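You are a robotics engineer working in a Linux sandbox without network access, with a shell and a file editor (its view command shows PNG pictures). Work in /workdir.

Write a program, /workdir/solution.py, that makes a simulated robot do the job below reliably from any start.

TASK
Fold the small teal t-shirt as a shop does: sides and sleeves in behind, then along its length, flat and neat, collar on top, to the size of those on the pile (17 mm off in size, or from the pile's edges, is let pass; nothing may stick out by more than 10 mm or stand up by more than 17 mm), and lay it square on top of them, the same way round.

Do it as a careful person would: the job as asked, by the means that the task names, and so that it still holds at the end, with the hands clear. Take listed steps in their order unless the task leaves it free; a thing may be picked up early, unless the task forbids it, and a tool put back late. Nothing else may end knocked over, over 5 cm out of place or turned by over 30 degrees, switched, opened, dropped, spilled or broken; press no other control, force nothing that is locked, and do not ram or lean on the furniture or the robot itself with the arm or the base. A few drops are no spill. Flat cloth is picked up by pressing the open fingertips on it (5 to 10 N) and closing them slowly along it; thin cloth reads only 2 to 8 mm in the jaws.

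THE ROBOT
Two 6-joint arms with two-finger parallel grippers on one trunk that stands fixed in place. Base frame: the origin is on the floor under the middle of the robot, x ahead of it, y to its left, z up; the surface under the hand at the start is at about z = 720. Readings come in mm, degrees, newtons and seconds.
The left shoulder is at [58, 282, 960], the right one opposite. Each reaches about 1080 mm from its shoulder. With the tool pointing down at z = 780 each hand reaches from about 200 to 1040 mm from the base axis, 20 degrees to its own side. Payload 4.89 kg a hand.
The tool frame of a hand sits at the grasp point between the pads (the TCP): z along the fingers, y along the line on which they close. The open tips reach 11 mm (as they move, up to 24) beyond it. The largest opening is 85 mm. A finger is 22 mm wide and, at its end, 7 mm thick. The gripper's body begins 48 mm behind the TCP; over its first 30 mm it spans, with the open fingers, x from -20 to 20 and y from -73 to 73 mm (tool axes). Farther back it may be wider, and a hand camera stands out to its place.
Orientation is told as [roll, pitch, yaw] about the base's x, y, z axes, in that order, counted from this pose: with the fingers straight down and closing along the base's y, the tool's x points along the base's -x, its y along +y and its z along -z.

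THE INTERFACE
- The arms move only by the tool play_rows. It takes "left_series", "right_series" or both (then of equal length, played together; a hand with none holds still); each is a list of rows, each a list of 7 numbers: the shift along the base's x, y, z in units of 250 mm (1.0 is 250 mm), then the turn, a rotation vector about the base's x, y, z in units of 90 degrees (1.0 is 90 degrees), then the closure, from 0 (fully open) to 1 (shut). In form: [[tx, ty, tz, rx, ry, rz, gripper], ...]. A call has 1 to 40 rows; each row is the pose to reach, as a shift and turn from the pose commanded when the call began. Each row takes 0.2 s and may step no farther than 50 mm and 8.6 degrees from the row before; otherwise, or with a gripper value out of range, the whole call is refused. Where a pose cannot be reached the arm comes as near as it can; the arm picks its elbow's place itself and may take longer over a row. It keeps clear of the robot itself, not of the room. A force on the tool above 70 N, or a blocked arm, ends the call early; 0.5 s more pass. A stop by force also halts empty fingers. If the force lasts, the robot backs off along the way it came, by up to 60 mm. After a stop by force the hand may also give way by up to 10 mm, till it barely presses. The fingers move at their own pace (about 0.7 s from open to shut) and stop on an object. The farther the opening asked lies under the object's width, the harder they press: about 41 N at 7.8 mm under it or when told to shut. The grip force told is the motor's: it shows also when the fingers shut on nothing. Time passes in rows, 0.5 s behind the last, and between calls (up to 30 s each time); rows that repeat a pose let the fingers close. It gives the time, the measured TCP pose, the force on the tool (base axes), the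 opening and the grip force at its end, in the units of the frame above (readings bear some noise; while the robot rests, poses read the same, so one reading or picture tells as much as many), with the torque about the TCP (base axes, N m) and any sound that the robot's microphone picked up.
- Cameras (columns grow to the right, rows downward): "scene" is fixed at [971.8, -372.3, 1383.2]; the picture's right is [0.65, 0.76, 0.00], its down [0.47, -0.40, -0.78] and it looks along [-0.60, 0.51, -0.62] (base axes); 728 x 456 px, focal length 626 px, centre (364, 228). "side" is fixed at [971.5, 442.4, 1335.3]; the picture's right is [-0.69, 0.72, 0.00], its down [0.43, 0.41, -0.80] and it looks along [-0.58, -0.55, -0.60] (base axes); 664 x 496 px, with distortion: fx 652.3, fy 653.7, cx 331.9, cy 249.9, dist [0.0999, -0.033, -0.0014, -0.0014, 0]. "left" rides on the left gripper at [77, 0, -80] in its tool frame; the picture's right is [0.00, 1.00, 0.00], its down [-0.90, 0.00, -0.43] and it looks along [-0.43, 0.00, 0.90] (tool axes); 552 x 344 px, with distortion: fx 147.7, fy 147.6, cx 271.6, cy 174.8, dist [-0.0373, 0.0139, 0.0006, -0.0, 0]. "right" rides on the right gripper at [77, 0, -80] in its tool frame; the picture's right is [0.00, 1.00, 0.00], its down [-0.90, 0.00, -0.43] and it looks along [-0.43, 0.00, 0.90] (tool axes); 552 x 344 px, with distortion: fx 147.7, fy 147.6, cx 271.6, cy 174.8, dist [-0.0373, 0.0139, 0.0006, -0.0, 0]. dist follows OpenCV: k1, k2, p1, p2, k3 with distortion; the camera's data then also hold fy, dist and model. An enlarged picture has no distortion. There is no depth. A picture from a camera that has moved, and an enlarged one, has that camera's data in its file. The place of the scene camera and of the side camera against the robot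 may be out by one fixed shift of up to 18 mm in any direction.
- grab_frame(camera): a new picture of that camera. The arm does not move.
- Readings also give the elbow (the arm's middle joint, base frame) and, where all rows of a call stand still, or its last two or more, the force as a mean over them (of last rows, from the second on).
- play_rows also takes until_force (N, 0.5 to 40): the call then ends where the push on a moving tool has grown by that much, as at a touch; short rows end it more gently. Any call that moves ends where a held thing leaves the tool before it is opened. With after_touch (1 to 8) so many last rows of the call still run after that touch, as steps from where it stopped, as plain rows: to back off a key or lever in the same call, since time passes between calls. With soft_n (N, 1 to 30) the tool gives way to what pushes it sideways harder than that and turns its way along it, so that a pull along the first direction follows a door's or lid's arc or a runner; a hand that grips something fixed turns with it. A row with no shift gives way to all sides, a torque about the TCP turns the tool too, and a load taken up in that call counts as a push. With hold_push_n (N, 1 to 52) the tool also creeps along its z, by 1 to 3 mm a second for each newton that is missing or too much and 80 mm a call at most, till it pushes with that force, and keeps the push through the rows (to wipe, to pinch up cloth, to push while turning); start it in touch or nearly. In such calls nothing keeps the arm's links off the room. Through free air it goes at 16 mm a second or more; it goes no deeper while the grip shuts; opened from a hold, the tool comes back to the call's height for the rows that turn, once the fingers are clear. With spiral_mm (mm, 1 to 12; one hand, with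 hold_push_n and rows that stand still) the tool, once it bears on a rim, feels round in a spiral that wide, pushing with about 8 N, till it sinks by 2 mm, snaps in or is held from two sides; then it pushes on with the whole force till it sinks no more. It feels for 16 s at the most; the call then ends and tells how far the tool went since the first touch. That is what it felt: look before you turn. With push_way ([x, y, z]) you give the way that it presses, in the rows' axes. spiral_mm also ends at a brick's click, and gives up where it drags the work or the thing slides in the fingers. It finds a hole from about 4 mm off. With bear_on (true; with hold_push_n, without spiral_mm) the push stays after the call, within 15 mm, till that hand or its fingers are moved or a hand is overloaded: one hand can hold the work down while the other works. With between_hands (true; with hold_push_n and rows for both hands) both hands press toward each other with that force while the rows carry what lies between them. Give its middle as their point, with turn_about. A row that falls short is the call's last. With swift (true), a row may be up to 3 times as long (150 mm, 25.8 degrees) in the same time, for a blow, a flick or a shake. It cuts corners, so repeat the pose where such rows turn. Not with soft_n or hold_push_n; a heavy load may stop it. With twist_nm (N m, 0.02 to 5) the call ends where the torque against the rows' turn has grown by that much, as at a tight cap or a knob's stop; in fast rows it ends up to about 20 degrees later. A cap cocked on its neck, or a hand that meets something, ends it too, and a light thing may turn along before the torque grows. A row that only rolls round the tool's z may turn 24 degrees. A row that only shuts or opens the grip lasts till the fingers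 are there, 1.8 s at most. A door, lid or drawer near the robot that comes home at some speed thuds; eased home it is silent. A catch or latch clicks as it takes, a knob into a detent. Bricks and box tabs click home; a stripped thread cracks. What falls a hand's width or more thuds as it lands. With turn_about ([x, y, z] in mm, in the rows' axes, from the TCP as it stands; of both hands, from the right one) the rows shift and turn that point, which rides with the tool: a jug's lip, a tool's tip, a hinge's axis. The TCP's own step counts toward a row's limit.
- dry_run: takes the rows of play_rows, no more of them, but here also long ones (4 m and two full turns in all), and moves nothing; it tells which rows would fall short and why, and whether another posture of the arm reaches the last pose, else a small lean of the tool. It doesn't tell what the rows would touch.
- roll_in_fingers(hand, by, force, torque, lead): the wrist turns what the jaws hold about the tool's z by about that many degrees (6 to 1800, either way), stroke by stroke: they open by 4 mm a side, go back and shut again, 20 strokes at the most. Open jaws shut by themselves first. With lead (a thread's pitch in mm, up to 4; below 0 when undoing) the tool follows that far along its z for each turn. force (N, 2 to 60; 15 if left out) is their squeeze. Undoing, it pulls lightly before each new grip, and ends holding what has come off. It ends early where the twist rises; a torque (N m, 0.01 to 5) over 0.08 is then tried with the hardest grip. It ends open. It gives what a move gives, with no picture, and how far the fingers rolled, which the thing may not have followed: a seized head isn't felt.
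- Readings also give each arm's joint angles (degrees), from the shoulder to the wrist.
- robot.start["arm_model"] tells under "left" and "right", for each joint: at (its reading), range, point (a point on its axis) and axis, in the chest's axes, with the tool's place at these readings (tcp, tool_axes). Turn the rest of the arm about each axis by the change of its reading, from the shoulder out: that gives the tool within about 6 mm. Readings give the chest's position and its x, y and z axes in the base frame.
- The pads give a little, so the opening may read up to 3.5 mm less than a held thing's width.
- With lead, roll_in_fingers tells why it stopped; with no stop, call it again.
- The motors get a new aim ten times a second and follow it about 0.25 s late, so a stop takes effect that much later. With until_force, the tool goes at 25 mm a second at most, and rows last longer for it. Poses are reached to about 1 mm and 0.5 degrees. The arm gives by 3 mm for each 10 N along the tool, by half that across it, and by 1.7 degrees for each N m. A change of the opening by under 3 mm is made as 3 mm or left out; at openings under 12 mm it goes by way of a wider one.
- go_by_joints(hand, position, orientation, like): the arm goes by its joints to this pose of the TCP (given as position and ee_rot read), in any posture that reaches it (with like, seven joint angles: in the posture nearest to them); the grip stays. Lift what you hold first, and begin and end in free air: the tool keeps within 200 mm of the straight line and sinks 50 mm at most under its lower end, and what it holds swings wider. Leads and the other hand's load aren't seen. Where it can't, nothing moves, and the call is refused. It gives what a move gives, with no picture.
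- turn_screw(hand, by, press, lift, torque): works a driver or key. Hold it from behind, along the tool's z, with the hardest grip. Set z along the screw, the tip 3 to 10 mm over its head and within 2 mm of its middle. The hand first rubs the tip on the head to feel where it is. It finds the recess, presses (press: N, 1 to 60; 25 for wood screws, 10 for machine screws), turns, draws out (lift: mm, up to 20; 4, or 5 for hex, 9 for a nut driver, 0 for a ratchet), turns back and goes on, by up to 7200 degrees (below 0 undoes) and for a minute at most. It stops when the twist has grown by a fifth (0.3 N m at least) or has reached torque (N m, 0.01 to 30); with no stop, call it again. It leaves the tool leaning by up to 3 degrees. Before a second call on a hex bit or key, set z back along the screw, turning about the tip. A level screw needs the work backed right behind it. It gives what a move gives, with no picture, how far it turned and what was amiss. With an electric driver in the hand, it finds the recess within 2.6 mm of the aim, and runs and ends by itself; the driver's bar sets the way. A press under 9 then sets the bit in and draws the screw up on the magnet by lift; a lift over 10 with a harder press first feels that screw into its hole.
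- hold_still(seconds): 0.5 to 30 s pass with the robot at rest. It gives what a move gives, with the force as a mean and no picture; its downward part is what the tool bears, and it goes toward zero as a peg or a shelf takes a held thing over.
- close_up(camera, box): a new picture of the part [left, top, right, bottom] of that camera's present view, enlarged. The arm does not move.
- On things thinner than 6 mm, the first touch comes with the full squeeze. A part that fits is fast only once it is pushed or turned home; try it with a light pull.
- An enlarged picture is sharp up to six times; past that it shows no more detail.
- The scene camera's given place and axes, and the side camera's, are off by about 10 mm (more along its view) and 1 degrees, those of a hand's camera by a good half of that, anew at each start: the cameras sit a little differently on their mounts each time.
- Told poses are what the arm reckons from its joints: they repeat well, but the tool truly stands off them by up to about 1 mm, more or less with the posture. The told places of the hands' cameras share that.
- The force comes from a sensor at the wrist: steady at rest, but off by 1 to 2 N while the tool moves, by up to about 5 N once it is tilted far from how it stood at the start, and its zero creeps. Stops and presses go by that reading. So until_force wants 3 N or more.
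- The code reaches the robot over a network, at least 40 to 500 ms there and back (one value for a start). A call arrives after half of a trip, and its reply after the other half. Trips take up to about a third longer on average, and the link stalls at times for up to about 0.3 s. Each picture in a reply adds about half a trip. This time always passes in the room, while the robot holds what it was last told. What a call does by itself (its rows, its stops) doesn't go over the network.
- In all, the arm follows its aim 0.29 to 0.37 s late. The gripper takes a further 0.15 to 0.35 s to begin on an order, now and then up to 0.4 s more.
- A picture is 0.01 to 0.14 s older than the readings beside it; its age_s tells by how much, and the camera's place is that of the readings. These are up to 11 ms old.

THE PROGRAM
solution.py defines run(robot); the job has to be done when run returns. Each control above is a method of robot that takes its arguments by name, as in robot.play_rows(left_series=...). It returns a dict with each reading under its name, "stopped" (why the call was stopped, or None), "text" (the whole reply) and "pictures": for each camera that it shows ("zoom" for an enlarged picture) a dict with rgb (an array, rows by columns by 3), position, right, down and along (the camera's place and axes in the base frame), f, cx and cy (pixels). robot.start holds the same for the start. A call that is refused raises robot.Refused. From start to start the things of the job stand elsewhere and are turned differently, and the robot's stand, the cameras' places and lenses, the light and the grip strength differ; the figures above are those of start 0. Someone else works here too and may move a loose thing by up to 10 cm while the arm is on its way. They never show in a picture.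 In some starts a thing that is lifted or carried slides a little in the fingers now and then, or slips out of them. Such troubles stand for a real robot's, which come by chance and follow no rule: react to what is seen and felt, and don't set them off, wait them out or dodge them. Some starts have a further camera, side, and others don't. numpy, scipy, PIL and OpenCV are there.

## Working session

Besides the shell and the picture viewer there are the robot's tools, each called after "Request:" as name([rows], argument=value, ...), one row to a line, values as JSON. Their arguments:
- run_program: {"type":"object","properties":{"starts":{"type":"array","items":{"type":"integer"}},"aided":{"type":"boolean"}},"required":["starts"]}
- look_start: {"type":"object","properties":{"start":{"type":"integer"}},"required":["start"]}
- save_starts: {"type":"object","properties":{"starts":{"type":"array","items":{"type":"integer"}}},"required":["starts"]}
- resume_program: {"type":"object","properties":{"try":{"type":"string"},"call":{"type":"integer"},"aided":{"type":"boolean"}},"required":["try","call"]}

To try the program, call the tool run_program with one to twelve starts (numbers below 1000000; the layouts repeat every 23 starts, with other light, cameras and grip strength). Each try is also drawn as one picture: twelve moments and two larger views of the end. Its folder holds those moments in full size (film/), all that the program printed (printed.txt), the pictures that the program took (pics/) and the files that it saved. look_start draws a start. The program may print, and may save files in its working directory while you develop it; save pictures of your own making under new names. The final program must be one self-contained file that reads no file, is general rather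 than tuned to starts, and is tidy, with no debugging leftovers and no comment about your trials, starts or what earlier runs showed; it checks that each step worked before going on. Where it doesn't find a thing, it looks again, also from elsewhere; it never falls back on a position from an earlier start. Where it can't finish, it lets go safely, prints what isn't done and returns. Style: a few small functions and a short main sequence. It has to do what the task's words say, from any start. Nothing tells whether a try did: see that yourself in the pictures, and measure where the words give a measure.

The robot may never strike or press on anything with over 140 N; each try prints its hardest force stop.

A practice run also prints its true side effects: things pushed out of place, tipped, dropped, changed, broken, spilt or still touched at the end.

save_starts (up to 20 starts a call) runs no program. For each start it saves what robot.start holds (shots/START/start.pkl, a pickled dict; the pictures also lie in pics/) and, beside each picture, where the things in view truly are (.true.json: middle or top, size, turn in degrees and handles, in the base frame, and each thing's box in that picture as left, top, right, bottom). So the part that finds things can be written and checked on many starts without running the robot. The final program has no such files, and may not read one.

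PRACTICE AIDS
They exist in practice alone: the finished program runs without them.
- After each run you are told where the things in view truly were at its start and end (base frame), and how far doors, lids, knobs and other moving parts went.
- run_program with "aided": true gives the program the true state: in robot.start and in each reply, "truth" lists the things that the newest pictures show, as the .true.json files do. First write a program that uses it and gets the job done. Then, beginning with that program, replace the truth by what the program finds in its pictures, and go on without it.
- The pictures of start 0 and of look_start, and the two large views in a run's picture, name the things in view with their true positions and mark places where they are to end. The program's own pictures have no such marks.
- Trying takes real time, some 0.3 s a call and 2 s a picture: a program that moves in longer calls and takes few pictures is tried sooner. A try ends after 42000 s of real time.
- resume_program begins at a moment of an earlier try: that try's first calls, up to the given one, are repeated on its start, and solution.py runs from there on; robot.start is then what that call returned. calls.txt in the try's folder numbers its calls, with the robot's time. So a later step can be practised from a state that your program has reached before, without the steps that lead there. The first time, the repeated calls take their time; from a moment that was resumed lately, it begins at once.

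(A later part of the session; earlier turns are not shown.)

```bash
cd /workdir/dev; ls; wc -l p_base.py p_act.py tail.py; cat p_act.py
```

```text
arm.py
cal.py
cal2.py
chain.py
cmpm.py
col.pkl
col.py
cr.py
ct.py
cut.py
e1.py
e2.py
e3.py
e4.py
end.py
ev.py
exp.py
fin.py
fl.py
fl2.py
ft.py
fv.py
geo.py
gw.py
hc.py
hc2.py
hc3.py
hc4.py
hm.py
hp.py
lay.py
lf.py
lg.sh
lgo.py
lib0.py
lib1.py
lib2.py
lk.py
m1.py
m2.py
m3.py
m4.py
m5.py
m6.py
m7.py
m_left0.png
m_left1.png
m_right0.png
m_right1.png
m_scene0.png
m_scene1.png
mk.py
mk.sh
mock.py
mock2.py
mockall.sh
mont.py
ov.py
ov2.py
ov3.py
p_act.py
p_act_014.py
p_act_016.py
p_act_017.py
p_act_018.py
p_act_019.py
p_act_020.py
p_act_022.py
p_act_023.py
p_act_024.py
p_act_025.py
p_act_026.py
p_act_027.py
p_act_028.py
p_base.py
p_base_016.py
p_base_017.py
p_base_018.py
p_base_019.py
p_base_020.py
p_base_022.py
p_base_023.py
p_base_024.py
p_base_025.py
p_base_026.py
p_base_027.py
p_base_028.py
ph.py
pk.py
pl.py
po.py
pr.py
q.py
r2.py
r3.py
r4.py
r5.py
rm.py
rs.py
seq.py
seq2.py
sh.py
sk.py
sl.py
sq.py
sq2.py
st.py
stg.py
strips.py
sv.py
sw.py
t1.py
t2.py
t3.py
t4.py
t5.py
t6.py
t7.py
tail.py
tail_018.py
tail_019.py
tail_020.py
tail_022.py
tail_023.py
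tail_024.py
tail_025.py
tail_026.py
tail_028.py
tb.py
tb2.py
th.py
tops.py
tp.py
tr.py
v.png
v1.png
v2.png
variants.py
vis.py
x0.py
z.py
  499 p_base.py
  638 p_act.py
  222 tail.py
 1359 total


# ---------------------------------------------------------------- looking

def parked(hand):
    return pose((250, 385 * SIDE[hand]), 300, gap=OPEN)


def approach(arms, spots):
    """Brings hands to these poses from above, once the other hand, unless it holds cloth, has gone aside."""
    ways = {hand: [arms.raised(hand, 90)] + [parked(hand)] * 3 for hand in HANDS if arms.at[hand][6] > 0}
    arms.move({**ways, **{hand: [arms.raised(hand, 90)] * 2 + [spot] * 2 for hand, spot in spots.items()}})


def view_from(arms, hand, spot):
    approach(arms, {hand: spot})
    arms.last_view = arms.picture(hand)
    return arms.last_view


def look(arms, centre, hand=None, z=6, height=385):
    """The shirt's points, seen from above a place, and from places round it till all of the shirt has shown."""
    pictures = []
    for shift in [(0, 0), (-90, 0), (120, 0), (0, -150), (0, 150)]:
        spot = pose(np.add(centre, shift), height, gap=OPEN)
        pictures.append(view_from(arms, hand or max(HANDS, key=lambda h: arms.spare_reach(h, spot)[0]), spot))
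        points, complete = shirt_in(arms, pictures, z)
        if complete:
            break
    if points is None:
        raise Failed('the teal shirt is nowhere to be seen')
    return points


def look_at_pile(arms, centre, height):
    """The pile's box, seen from above a place, or else from places round it."""
    for shift in [(0, 40), (-90, 90), (90, 90), (0, 160)]:
        found = pile_points(arms, view_from(arms, 'right', pose(np.add(centre, shift), 380, gap=OPEN)), height - RIM)
        if found:
            return pile_box(*found)
    raise Failed('the pile was not found')


def pile_height(arms, pictures):
    """How high the pile is, from where the rays to the middle of its top shirt meet."""
    found = [(arms.camera(picture)[0], pile_points(arms, picture, 50)) for picture in pictures]
    rays = np.array([(camera, [*pile_box(*top).centre, 50]) for camera, top in found if top])
    if len(rays) < 2:
        raise Failed("the pile's height could not be measured")
    cameras, middles = rays.swapaxes(0, 1)
    slopes = (middles - cameras) / (middles - cameras)[:, 2:]
    slopes -= slopes.mean(0)
    return 50 + RIM - (slopes * middles).sum() / ((slopes ** 2).sum() + 1e-4)


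def first_look(arms):
    """Sets the table frame roughly, with the heap straight ahead; returns the heap's place."""
    pictures = [dict(arms.robot.start['pictures'][hand], hand=hand) for hand in HANDS]
    for yaw, lean in [(0, -20), (0, 20), (60, 0), (-60, 0), (0, 0)]:
        patches = [shirt_points(arms, p, 25, centre=(600, 0), half=(500, 800)) for p in pictures]
        if any(patch is not None for patch in patches):
            heap = np.vstack([patch for patch in patches if patch is not None]).mean(0)
            edge = find_edge(arms, pictures, heap)
            if edge:
                arms.shift_frame(*edge)
                return np.array([np.linalg.norm(heap - edge[0]), 0])
        arms.move({hand: [pose(arms.at[hand], 385, yaw, (lean, 0), OPEN)] * 2 for hand in HANDS})
        pictures += [arms.picture(hand) for hand in HANDS]
    raise Failed("the shirt and the table's edge were not found")


def look_around(arms, heap):
    """Pictures the table from several sides, calibrates the cameras on that and refines the table frame."""
    pictures = []
    views = [(-60, 215, 385, 0, 0), (0, 190, 330, -75, 0), (0, 230, 260, 0, 14), (0, 250, 340, 65, 0)]
    for x, y, z, yaw, lean in views:
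        arms.move({hand: [pose(heap + (x, y * side), z, yaw * side, (lean, 0), OPEN)] * 2
                   for hand, side in SIDE.items()})
        pictures += [arms.picture(hand) for hand in HANDS]
    calibrate(arms, pictures)
    edge = find_edge(arms, pictures, heap)
    if edge:
        arms.shift_frame(*edge)
    return pictures


def survey(arms):
    """Sets the table frame on the free lane; returns the heap's place, the pile's box and its height."""
    heap = first_look(arms)
    pictures = look_around(arms, heap)
    sightings = [found[0].mean(0) for found in (pile_points(arms, picture, 50) for picture in pictures) if found]
    pile = look_at_pile(arms, np.median(sightings, 0) if sightings else parked('right')[:2], 60)
    half = (abs(pile.axis[0]) * pile.width + abs(pile.axis[1]) * pile.length) / 2
    arms.wall[1] = table_end(arms, pictures[1::2], pile.centre[1] - half - 25) - WALL_GAP
    pictures += [arms.last_view, view_from(arms, 'right', pose(pile.centre + (0, 170), 350, gap=OPEN))]
    height = pile_height(arms, pictures)
    pile = look_at_pile(arms, pile.centre, height)
    leftmost = left_bound(arms, pictures[::2], 200) - SPAN / 2 - 25
    between_arms = (arms.base['left'][1] + arms.base['right'][1]) / 2
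    lane = min(max(between_arms, pile.centre[1] + half + SPAN / 2 + 45), leftmost)
    arms.wall[1] -= lane
    arms.shift_frame((0, lane), 0)
    return heap - (0, lane), pile._replace(centre=pile.centre - (0, lane)), height


# ---------------------------------------------------------------- handling cloth

def over_edge(arms, hand, grip, bite):
    """The pose with the open fingertips pressed down, one on the table and one inside the cloth's edge."""
    z = np.interp(bite.gap, [30, 47], [-0.4, -1.4])
    middle = grip.edge - grip.outward * (bite.depth - bite.gap / 2)
    slants = np.arange(-45, 45.1, 0.5)
    for swing in sorted(range(-75, 76, 15), key=lambda angle: abs(angle - 1)):
        outward = toward(heading(grip.outward) + swing)
        yaw, along, tilt = jaw_yaw(outward, grip.yaw), perp(outward), outward * (grip.lean @ outward - bite.tilt)
        options = np.array([pose(middle, z, yaw, along * slant + tilt, bite.gap) for slant in slants])
        best = np.argmin(arms.shortfall(hand, options, 16) + np.abs(slants - grip.lean @ along) / 9)
        if arms.spare_reach(hand, options[best])[0] > 10:
            return options[best] + pose(along * np.clip(slants[best] / 2, -6, 6), 0)    # slanted, it stands on corners
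    raise Mishap(f'the {hand} hand does not reach the cloth')


def seen_closely(arms, hand, grip):
    """The grip, set on the cloth's edge or corner as the hovering hand sees it."""
    points = shirt_points(arms, arms.picture(hand), centre=grip.edge, half=(70, 70), res=1.0)
    if points is not None:
        ahead, aside = (points - grip.edge) @ grip.outward, np.abs((points - grip.edge) @ perp(grip.outward))
        best = np.argmax(ahead - 0.9 * aside - 99 * (aside > 15))
        if -14 < ahead[best] < 30 and aside[best] <= 15:
            return grip._replace(edge=points[best])
    return grip


def touch_down(arms, spots):
    """Lowers the fingertips till they bear on the cloth; returns each hand's push, or None where it was stopped."""
    unloaded = {hand: arms.push(hand) for hand in spots}
    if not arms.move({hand: [spot + pose((0, 0), 18), spot, spot] for hand, spot in spots.items()}, [48, 11, 48]):
        return None
    for _ in range(3):
        light = [hand for hand in spots if arms.push(hand) - unloaded[hand] < 3]
        if light:
            arms.move({hand: [arms.shifted(hand, up=-1.5)] for hand in light})
    return {hand: arms.push(hand) - unloaded[hand] for hand in spots}


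def pinch(arms, grips, bite, refine=True):
    """Presses the open fingertips across the cloth's edge, shuts them and lifts a little; retries a miss."""
    if any(np.linalg.norm(a.edge - b.edge) < 80 for a, b in combinations(grips.values(), 2)):
        raise Mishap('the places to pinch lie too close together')
    for deeper in (0, 5, 10):
        approach(arms, {hand: over_edge(arms, hand, grip, bite) + pose((0, 0), 110) for hand, grip in grips.items()})
        aims = {hand: seen_closely(arms, hand, grip) if refine else grip for hand, grip in grips.items()}
        wider = bite._replace(depth=bite.depth + deeper, gap=bite.gap + deeper)
        pushes = touch_down(arms, {hand: over_edge(arms, hand, grip, wider) for hand, grip in aims.items()})
        if pushes:
            ease = {hand: (-grip.outward * bite.shove, np.clip((pushes[hand] - bite.force) / 3, -2.5, 3))
                    for hand, grip in grips.items()}
            arms.move({hand: [arms.shifted(hand, xy, up), arms.shifted(hand, xy, up, 0), arms.shifted(hand, xy, 17, 0)]
                       for hand, (xy, up) in ease.items()})
            grips = {hand: grip for hand, grip in grips.items() if not arms.holds(hand)}
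        if not grips:
            return
    raise Mishap('the cloth could not be pinched')


def let_go(arms, onward, gap=28, up=70):
    """Opens the hands and draws them off the cloth, each along its own way."""
    arms.move({hand: [arms.shifted(hand, way * far, high, gap) for far, high in [(0, 0), (26, 6), (34, up)]]
               for hand, way in onward.items()})


def carry(arms, ways, step=48):
    """Moves hands that hold cloth, and checks that they got there and still hold it."""
    arrived = arms.move(ways, step)
    if not all(arms.holds(hand) for hand in ways):
        raise Slipped('the shirt slipped from the fingers')
    if not arrived:
        raise Failed('an arm was stopped while carrying the shirt')


def hang_and_lay(arms, span, goal, yaws):
    """Lifts the shirt clear, pulls it taut and drags it in over the table's edge."""
    def abreast(*stations):
        return {hand: [pose((x, goal[1] + side * span / 2), z, yaws[hand], (lean, 0)) for x, z, lean in stations]
                for hand, side in SIDE.items()}

    carry(arms, {hand: [arms.raised(hand, 110), *way] for hand, way in abreast((0, 450, 0)).items()})
    arms.move({hand: [arms.shifted(hand, LEFT * side * 60)] for hand, side in SIDE.items()}, step=3, until_force=3)
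    span = arms.at['left'][1] - arms.at['right'][1] - 5
    last = goal[0]
    while last > 0 and not all(arms.reaches(hand, way[0]) for hand, way in abreast((last, 8, -15)).items()):
        last -= 10
    for out, low in [(-80, 110), (-70, 190), (-50, 260), (-10, 320), (50, 340)]:
        dip = [(out - 10, 380, 0), (out, low, 0), (out + 10 + low, 40, -15)]
        if arms.can_move(abreast(*dip)):
            break
    carry(arms, abreast(*dip, (last, 8, -15)))
    arms.move({hand: [arms.shifted(hand, LEFT * side * -7)] for hand, side in SIDE.items()})    # taut cloth snaps back


def lay_out(arms, span, goal, yaws):
    hang_and_lay(arms, span, goal, yaws)
    let_go(arms, dict.fromkeys(HANDS, AHEAD), 32, 150)


def turn_over(arms, targets, height, bow=(0, 0)):
    """Carries the held edges over in an arc, which may bow aside."""
    reach = max(np.linalg.norm(target[:2] - arms.at[hand][:2]) for hand, target in targets.items())
    share = np.linspace(0, 1, int(reach / 35) + 3)[1:, None]
    along = share / 2 + (1 - np.cos(np.pi * share)) / 4
    arc = pose(bow, height - 16) * np.abs(np.sin(np.pi * share)) ** 0.6
    carry(arms, {hand: list(arms.at[hand] * (1 - along) + target * along + arc) for hand, target in targets.items()})


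# ---------------------------------------------------------------- spreading

def take_heap(arms, points):
    """Pinches the two tips of the shirt that lie farthest apart, and returns the distance between the hands."""
    hull = cv2.convexHull(points.astype(np.float32))[:, 0]
    tips = max(combinations(hull, 2), key=lambda pair: np.linalg.norm(pair[0] - pair[1]))
    tips = sorted(tips, key=lambda tip: -tip[1])
    across = -perp(unit(tips[0] - tips[1]))
    grips = {}
    for hand, tip, inset in zip(HANDS, tips, (20, 28)):
        middle = tip + inset * unit(points[np.linalg.norm(points - tip, axis=1) < 55].mean(0) - tip)
        grips[hand] = Grip(middle, across, heading(across) + FACING[hand], perp(across) * -8 * SIDE[hand])
    pinch(arms, grips, HEAP, refine=False)
    return np.linalg.norm(arms.at['left'][:2] - arms.at['right'][:2])


def hem_corners(points, outward):
    """The corners of the edge that faces this way, by the side they lie on; None where that is no open hem."""
    corners = {hand: extreme(points, outward + LEFT * SIDE[hand] * 0.8) for hand in HANDS}
    return corners if 250 < np.linalg.norm(corners['left'] - corners['right']) < 360 else None


def open_up(arms, points, lane):
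    """Shakes the heap out by its tips, then if need be by its sleeves, so that it lies open with the hem near."""
    hang_and_lay(arms, take_heap(arms, points), (400, lane), FACING)
    held = arms.at['left'][:2]
    let_go(arms, {'left': AHEAD}, 44)
    points = look(arms, (held[0] - 200, held[1]), 'left')
    corners = hem_corners(points, -AHEAD)
    if corners and abs(corners['left'][0] - corners['right'][0]) < 55:
        let_go(arms, {'right': AHEAD}, 32, 150)
        return
    distance = np.linalg.norm(points - held, axis=1)
    sleeve = extreme(points[(distance > 130) & (distance < 205)], unit((-0.3, 1)))
    pinch(arms, {'left': Grip(sleeve + AHEAD * 12, LEFT, 0)}, LOOSE_SLEEVE)
    lay_out(arms, 370, (350, lane), FACING)


def strain(arms, end, lane):
    """How much reach an arm lacks to pinch, with upright fingers, the hem of a strip that was laid to this place."""
    return max(20 - arms.spare_reach(hand, pose((end + 10, lane + 85 * side), 0))[0] for hand, side in SIDE.items())


def hem_place(arms, pile):
    """Where the hem is to lie: far in but in easy reach, with the shirt clear of the pile; or else just far in."""
    def drawback(place):
        end, lane = place
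        gap = min(clearance(pile, (x, lane - (SPAN / 2 if x < end - 250 else 165))) for x in range(0, end, 20))
        return (3 * max(0, 50 - gap) + np.interp(strain(arms, end, lane), [30, 110, 125], [0, 50, 200])
                + np.interp(end, [390, 430, 480], [65, 20, 0]) - 0.1 * lane)

    places = [(end, lane) for end, lane in product(range(390, 481, 10), range(-100, 1, 10))
< truncated lines 413-517 >
...nd, self.crease, self.body = flat, hand, crease, body_box(flat)
        self.collar = self.body.centre + self.body.axis * self.body.length / 2
        self.outward = -perp(self.body.axis) * SIDE[hand]
        self.hip = self.body.length - 55

    def place(self, station, out):
        return self.collar - self.body.axis * station + self.outward * out

    def station(self, points):
        return (self.collar - points) @ self.body.axis

    def bound(self, points, station):
        """How far out the cloth reaches at this station."""
        bounds = profile(points, self.collar, self.body.axis, np.arange(-15, 16, 5) - station)
        return abs(np.median(bounds[:, HANDS.index(self.hand)]))

    def sleeve_tip(self, points, beyond=0):
        stations = self.station(points)
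        return extreme(points[(stations > beyond) & (stations < 200)], self.outward + self.body.axis / 5)


def fold_edge(arms, side, points):
    """Turns the side's edge in, held near the hem."""
    hand, edge = side.hand, side.bound(points, side.hip)
    pinch(arms, {hand: Grip(side.place(side.hip, edge), side.outward, 0)}, SIDE_EDGE)
    target = side.place(side.hip - 4, 2 * side.crease - max(edge, 159) + 6)
    turn_over(arms, {hand: pose(target, 16, arms.at[hand][3], side.outward * 25)}, 50)


def fold_sleeve(arms, side, points, pile):
    """Turns the sleeve in, back to the station that it was dragged from, and draws it on till the crease is right."""
    hand, outward = side.hand, side.outward
    dragged = np.clip(side.station(side.sleeve_tip(points)) - side.station(side.sleeve_tip(side.flat)), 15, 65)
    tip = side.sleeve_tip(points, 100 + min(dragged, 50))
    inset = max(0, 52 - clearance(pile, tip))
    pinch(arms, {hand: Grip(tip - outward * inset, outward, 0)}, SLEEVE, refine=not inset)
    span = (arms.at[hand][:2] - side.collar) @ outward
    station = side.station(arms.at[hand][:2]) - dragged - 6
    target = pose(side.place(station, 2 * side.crease - span + 20), 24, arms.at[hand][3])
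    turn_over(arms, {hand: target}, 80, -side.body.axis * dragged * 0.4)
    for gain, lean in [(1.5, 0), (2, 45)]:
        near = shirt_points(arms, arms.wide_picture(hand), centre=side.place(120, side.crease), half=(130, 70), res=1.0)
        excess = 0 if near is None else side.bound(near, 85) - side.crease
        target = target + pose(-outward * np.clip(gain * excess, 0, 40), 0, 0, outward * lean)
        carry(arms, {hand: [target]})


def fold_side(arms, side, points, pile):
    """Turns one side in, first its edge, then its sleeve, each again if it still sticks out; returns the points."""
    def sticks_out(stations):
        return max(side.bound(points, station) for station in stations) > side.crease + 35

    for turn, stations in [(fold_edge, [side.hip]), (partial(fold_sleeve, pile=pile), [60, 100, 140, 180])]:
        for _ in range(3):
            if sticks_out(stations):
                with suppress(Slipped):
                    turn(arms, side, points)
                let_go(arms, {side.hand: -side.outward})
                points = look(arms, side.body.centre, side.hand, z=8)
        if sticks_out(stations):
            raise Mishap(f'the {side.hand} side does not stay folded')
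    return points


def fold_sides(arms, flat, pile):
    """Folds both sides in, to the pile's width; returns the strip's points."""
    left = Side(flat, 'left', (pile.width - SPREAD) / 2)
    points = fold_side(arms, left, flat, pile)
    excess = np.mean([left.bound(points, station) for station in (70, 110, 150)]) - left.crease
    return fold_side(arms, Side(flat, 'right', left.crease - np.clip(excess / 2, -4, 5)), points, pile)


def swing_round(arms, strip, goal):
    """Presses on both ends of the strip and slides it round to another place."""
    far = max(HANDS, key=lambda hand: arms.spare_reach(hand, pose(strip.centre - strip.axis * 170, 0))[0])
    ways = {hand: [] for hand in HANDS}
    for share in np.linspace(0, 1, 5):
        middle, axis = (1 - share) * np.array(strip[:2]) + share * np.array(goal[:2])
        for hand, along, z in [(far, -170, 3), (OTHER[far], 140, 6)]:
            ways[hand].append(pose(middle + unit(axis) * along, z, heading(-axis), gap=47))
    approach(arms, {hand: way[0] + pose((0, 0), 80) for hand, way in ways.items()})
    if touch_down(arms, {hand: way[0] for hand, way in ways.items()}):
        arms.move({hand: [arms.at[hand] + spot - way[0] for spot in way[1:]] for hand, way in ways.items()}, step=12)


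def strip_in_reach(arms, points):
    """The strip's points and box, once it lies square to the robot, so that both hands reach its hem."""
    strip = whole(fit_box(points, -AHEAD, (0.5, 0.87)))
    backward = perp(unit(arms.base['left'] - arms.base['right']))
    if abs(backward[1]) < 0.4:
        return points, strip
    goal = strip._replace(centre=np.array([205, -64 * backward[1]]), axis=backward)
    swing_round(arms, strip, goal)
    points = look(arms, goal.centre, z=8)
    return points, fit_box(points, backward, (0.5, 0.87))


def fold_length(arms, points, strip, pile):
    """Turns the hem over onto the collar end; returns the packet's box, its axis toward the crease."""
    sideways = {hand: -perp(strip.axis) * SIDE[hand] for hand in HANDS}
    square = {hand: heading(-strip.axis) + FACING[hand] for hand in HANDS}
    crease = strip.centre + strip.axis * (strip.length / 2 - pile.length - 2)
    middle = np.median(profile(points, strip.centre, strip.axis, np.arange(30, 131, 20) - strip.length / 2).mean(1))
    across = (points - strip.centre) @ perp(strip.axis) - middle
    hem = {hand: extreme(points[np.abs(across + SIDE[hand] * 52) < 5], -strip.axis) for hand in HANDS}
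    pinch(arms, {hand: Grip(hem[hand], -strip.axis, square[hand], way * -9) for hand, way in sideways.items()}, STRIP)
    held = {hand: at[:2] - 0.18 * at[4:6] for hand, at in arms.at.items()}      # slanted fingers hold by a corner
    apart = (held['left'] - held['right']) @ sideways['left'] - 3
    swings = {hand: at[3] - square[hand] for hand, at in arms.at.items()}
    flaps = {hand: (crease - held[hand]) @ strip.axis - 0.15 * abs(swing) - 1 for hand, swing in swings.items()}
    yaws = {hand: arms.at[hand][3] - 1.4 * swing for hand, swing in swings.items()}     # a fold mirrors the bite
    turn_over(arms, {hand: pose(crease + strip.axis * flaps[hand] + way * apart / 2, 26, yaws[hand],
                                strip.axis * -35 - way * 9) for hand, way in sideways.items()}, 140)
    let_go(arms, dict.fromkeys(HANDS, strip.axis))
    along = (look(arms, strip.centre + strip.axis * strip.length / 4, z=14, height=300) - strip.centre) @ strip.axis
    ends = np.percentile(along, 1) - 3, max(np.percentile(along, 99.9) + 2, strip.length / 2 - 2)
    if abs(ends[1] - ends[0] - pile.length) > 60:
        raise Mishap('the length fold did not hold')
    return Box(strip.centre + strip.axis * np.mean(ends), -strip.axis, ends[1] - ends[0], strip.width)


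def fold(arms, heap, pile):
    """Spreads and folds the shirt, beginning anew after a mishap; returns the packet's box."""
    for tries_left in (2, 1, 0):
        try:
            points = fold_sides(arms, spread(arms, heap, pile), pile)
            return fold_length(arms, *strip_in_reach(arms, points), pile)
        except Mishap as problem:
            if not tries_left:
                raise
            print('Beginning anew:', problem)
            withdraw(arms)
            heap = look(arms, (220, 0)).mean(0)


# ---------------------------------------------------------------- stacking

def crease_pose(arms, hand, box, along, z, pitch, hold):
    """A pose on the crease. Reach and room are gained by pitching about it, as any other turn would skew the layers."""
    skew = hold.skew * toward(np.interp(z, [90, 125], [0, 90]))
    place = box.centre + box.axis * (along - skew[0]) + perp(box.axis) * hold.across
    pitch = min(pitch, hold.pitch)
    pitches = np.arange(pitch - 15, np.interp(z, [0, 220], [46, 77]), 1.5)
    turns = (Rotation.from_euler('ZYX', [(heading(box.axis), -option, hold.slant) for option in pitches], degrees=True)
             * Rotation.from_euler('z', FACING[hand], degrees=True))
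    options = np.array([pose(place, z + skew[1], *attitude(turn)) for turn in turns])
    return options[np.argmin(arms.shortfall(hand, options) + np.abs(pitches - pitch) / 9)]


def laying_way(arms, hand, pile, height, length, hold, lack=0):
    """The poses that hang the shirt's ends over the pile's far edge and draw its crease to the near one."""
    far, near = pile.length / 2 + 25 - 1.3 * lack, 24 - length / 2
    return np.array([crease_pose(arms, hand, pile, along, height + up, pitch, hold) for along, up, pitch in [
        (far - 60, 260, 20), (far, 255, 20), (far, 185 + min(50, 2 * lack), 20),
        (near + 140, 165, 25), (near + 75, 90, 35), (near + 28, 26, 45), (near, 20, 45)]])


def crease_grip(packet, hand, hold):
    return Grip(packet.centre + packet.axis * packet.length / 2 + perp(packet.axis) * hold.across, packet.axis,
                heading(packet.axis) + FACING[hand], perp(packet.axis) * hold.slant)


def choose_holds(arms, packet, pile, height):
    """How the hands hold the crease, slanted as little as lets them lay it; also how much reach or room each lacks."""
    def feasible(hand, hold):
        slant = over_edge(arms, hand, crease_grip(packet, hand, hold), CREASE)[4:6] @ perp(packet.axis)
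        hold = hold._replace(slant=slant)
        return hold, arms.shortfall(hand, laying_way(arms, hand, pile, height, pile.length, hold)).max()

    def best(hand, *choices):
        options = [feasible(hand, hold) for hold in starmap(Hold, product(*choices))]
        return min(options, key=lambda option: option[1] - option[0].pitch + abs(option[0].across) / 99)

    right, cramped = best('right', range(5, -29, -3), (45, 3), (-66,))
    left, lack = best('left', np.arange(np.clip(right.slant - 10, -30, -5), -31, -3), (right.pitch,), (66, 78))
    return {'left': left, 'right': right}, {'left': lack, 'right': cramped}


def slide_pile(arms, pile, height, shift):
    """Slides the whole pile a little, with the fingertips pressed on its middle."""
    spot = pose(pile.centre - shift / 2, height, heading(pile.axis), gap=OPEN)
    approach(arms, {'right': spot + pose((0, 0), 60)})
    arms.move({'right': [spot + pose((0, 0), 25)]})
    arms.move({'right': [spot + pose((0, 0), -25)]}, step=3, until_force=3)
    arms.move({'right': [arms.at['right']] * 4 + [arms.shifted('right', shift)]}, step=8, hold_push_n=8)
    arms.resync('right')
    arms.move({'right': [arms.shifted('right', up=60)]})
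    return look_at_pile(arms, pile.centre + shift, height)


def bring_in_reach(arms, packet, pile, height):
    """Finds the pile again, and slides it a little where an arm lacks the reach or the room to lay the shirt on it."""
    pile = look_at_pile(arms, pile.centre, height)
    lack = choose_holds(arms, packet, pile, height)[1]
    wanted = unit(arms.base['left'][:2] - pile.centre) * lack['left'] + LEFT * lack['right']
    goal = pile.centre + unit(wanted) * min(np.linalg.norm(wanted) + 8, NUDGE)
    for _ in range(2):
        if np.linalg.norm(wanted) > 12 and np.linalg.norm(goal - pile.centre) > 8:
            pile = slide_pile(arms, pile, height, goal - pile.centre)
    return pile


def lift_packet(arms, packet, height, holds):
    """Pinches the crease and lifts the folded shirt till it hangs clear of the pile; returns the holds as taken."""
    pinch(arms, {hand: crease_grip(packet, hand, hold) for hand, hold in holds.items()}, CREASE, refine=False)
    middle, sideways = np.mean([arms.at[hand][:2] for hand in HANDS], 0), perp(packet.axis)
    holds = {hand: Hold(at[4:6] @ sideways, holds[hand].pitch, (at[:2] - packet.centre) @ sideways,
                        (at[:2] - middle) @ packet.axis) for hand, at in arms.at.items()}
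    carry(arms, {hand: [crease_pose(arms, hand, packet, along, height + up, 0, hold)
                        for along, up in [(80, 70), (30, 190), (30, 260)]] for hand, hold in holds.items()}, 35)
    return holds


def stack(arms, packet, pile, height):
    """Lays the folded shirt on the pile from the far edge, so that the collar comes on top."""
    holds, lack = choose_holds(arms, packet, pile, height)
    holds = lift_packet(arms, packet, height, holds)
    sway = 1.5 + min(5, lack['right'] / 8) - 0.18 * holds['right'].slant    # slanted fingers push the cloth aside
    aim = pile._replace(centre=pile.centre + perp(pile.axis) * sway)
    carry(arms, {hand: list(laying_way(arms, hand, aim, height, packet.length, hold, lack['left']))
                 for hand, hold in holds.items()}, [35, 35, 20] + [22] * 4)
    let_go(arms, dict.fromkeys(HANDS, -pile.axis), 26)


def pat(arms, pile, height):
    """Presses the shirt flat, spot by spot: along its middle first, then along its sides."""
    yaw = heading(pile.axis) + FACING['right']
    for across, z in [(-25, 7), (25, 7), (-75, 5), (75, 5)]:
        spots = [pose(pile.centre + pile.axis * along + perp(pile.axis) * across, height, yaw, gap=45)
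                 for along in (-74, -46, 32, 60)]
        approach(arms, {'right': spots[0] + pose((0, 0), 55)})
        arms.move({'right': [spot + pose((0, 0), up) for spot in spots for up in (48, z, z, 48)]}, [48, 22, 48, 48] * 4)


def check_result(arms, pile, height):
    points = look(arms, pile.centre + (0, 30), 'right', z=height + 12, height=380) - pile.centre
    for way, size in [(pile.axis, pile.length), (perp(pile.axis), pile.width)]:
        ends = np.percentile(points @ way, (0.1, 99.9))
        if max(abs(ends[1] - ends[0] - size), *np.abs(np.abs(ends) - size / 2)) > TOLERANCE:
            raise Failed("the shirt lies on the pile, but is off the pile's size or edges")
    if not shows_print(arms, arms.last_view):
        raise Failed('the shirt lies on the pile, but not with its front on top')


def withdraw(arms):
    """Sets down what the hands still hold and takes them clear."""
    holding = [hand for hand in HANDS if arms.at[hand][6] == 0]
    if holding:
        to_lane = (200, 0) - np.mean([arms.at[hand][:2] for hand in holding], 0)
        if min(arms.at[hand][2] for hand in holding) > 120:
            arms.move({hand: [arms.shifted(hand, to_lane), arms.shifted(hand, to_lane, 90 - arms.at[hand][2])]
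                       for hand in holding})
        arms.move({hand: [arms.shifted(hand, gap=40)] * 2 for hand in holding})
    arms.move({hand: [arms.raised(hand, 150), parked(hand)] for hand in HANDS})


def run(robot):
    arms = Arms(robot)
    try:
        heap, pile, height = survey(arms)
        packet = fold(arms, heap, pile)
        pile = bring_in_reach(arms, packet, pile, height)
        stack(arms, packet, pile, height)
        pat(arms, pile, height)
        check_result(arms, pile, height)
    except (Failed, robot.Refused) as problem:
        print('Not done:', problem)
    withdraw(arms)
```

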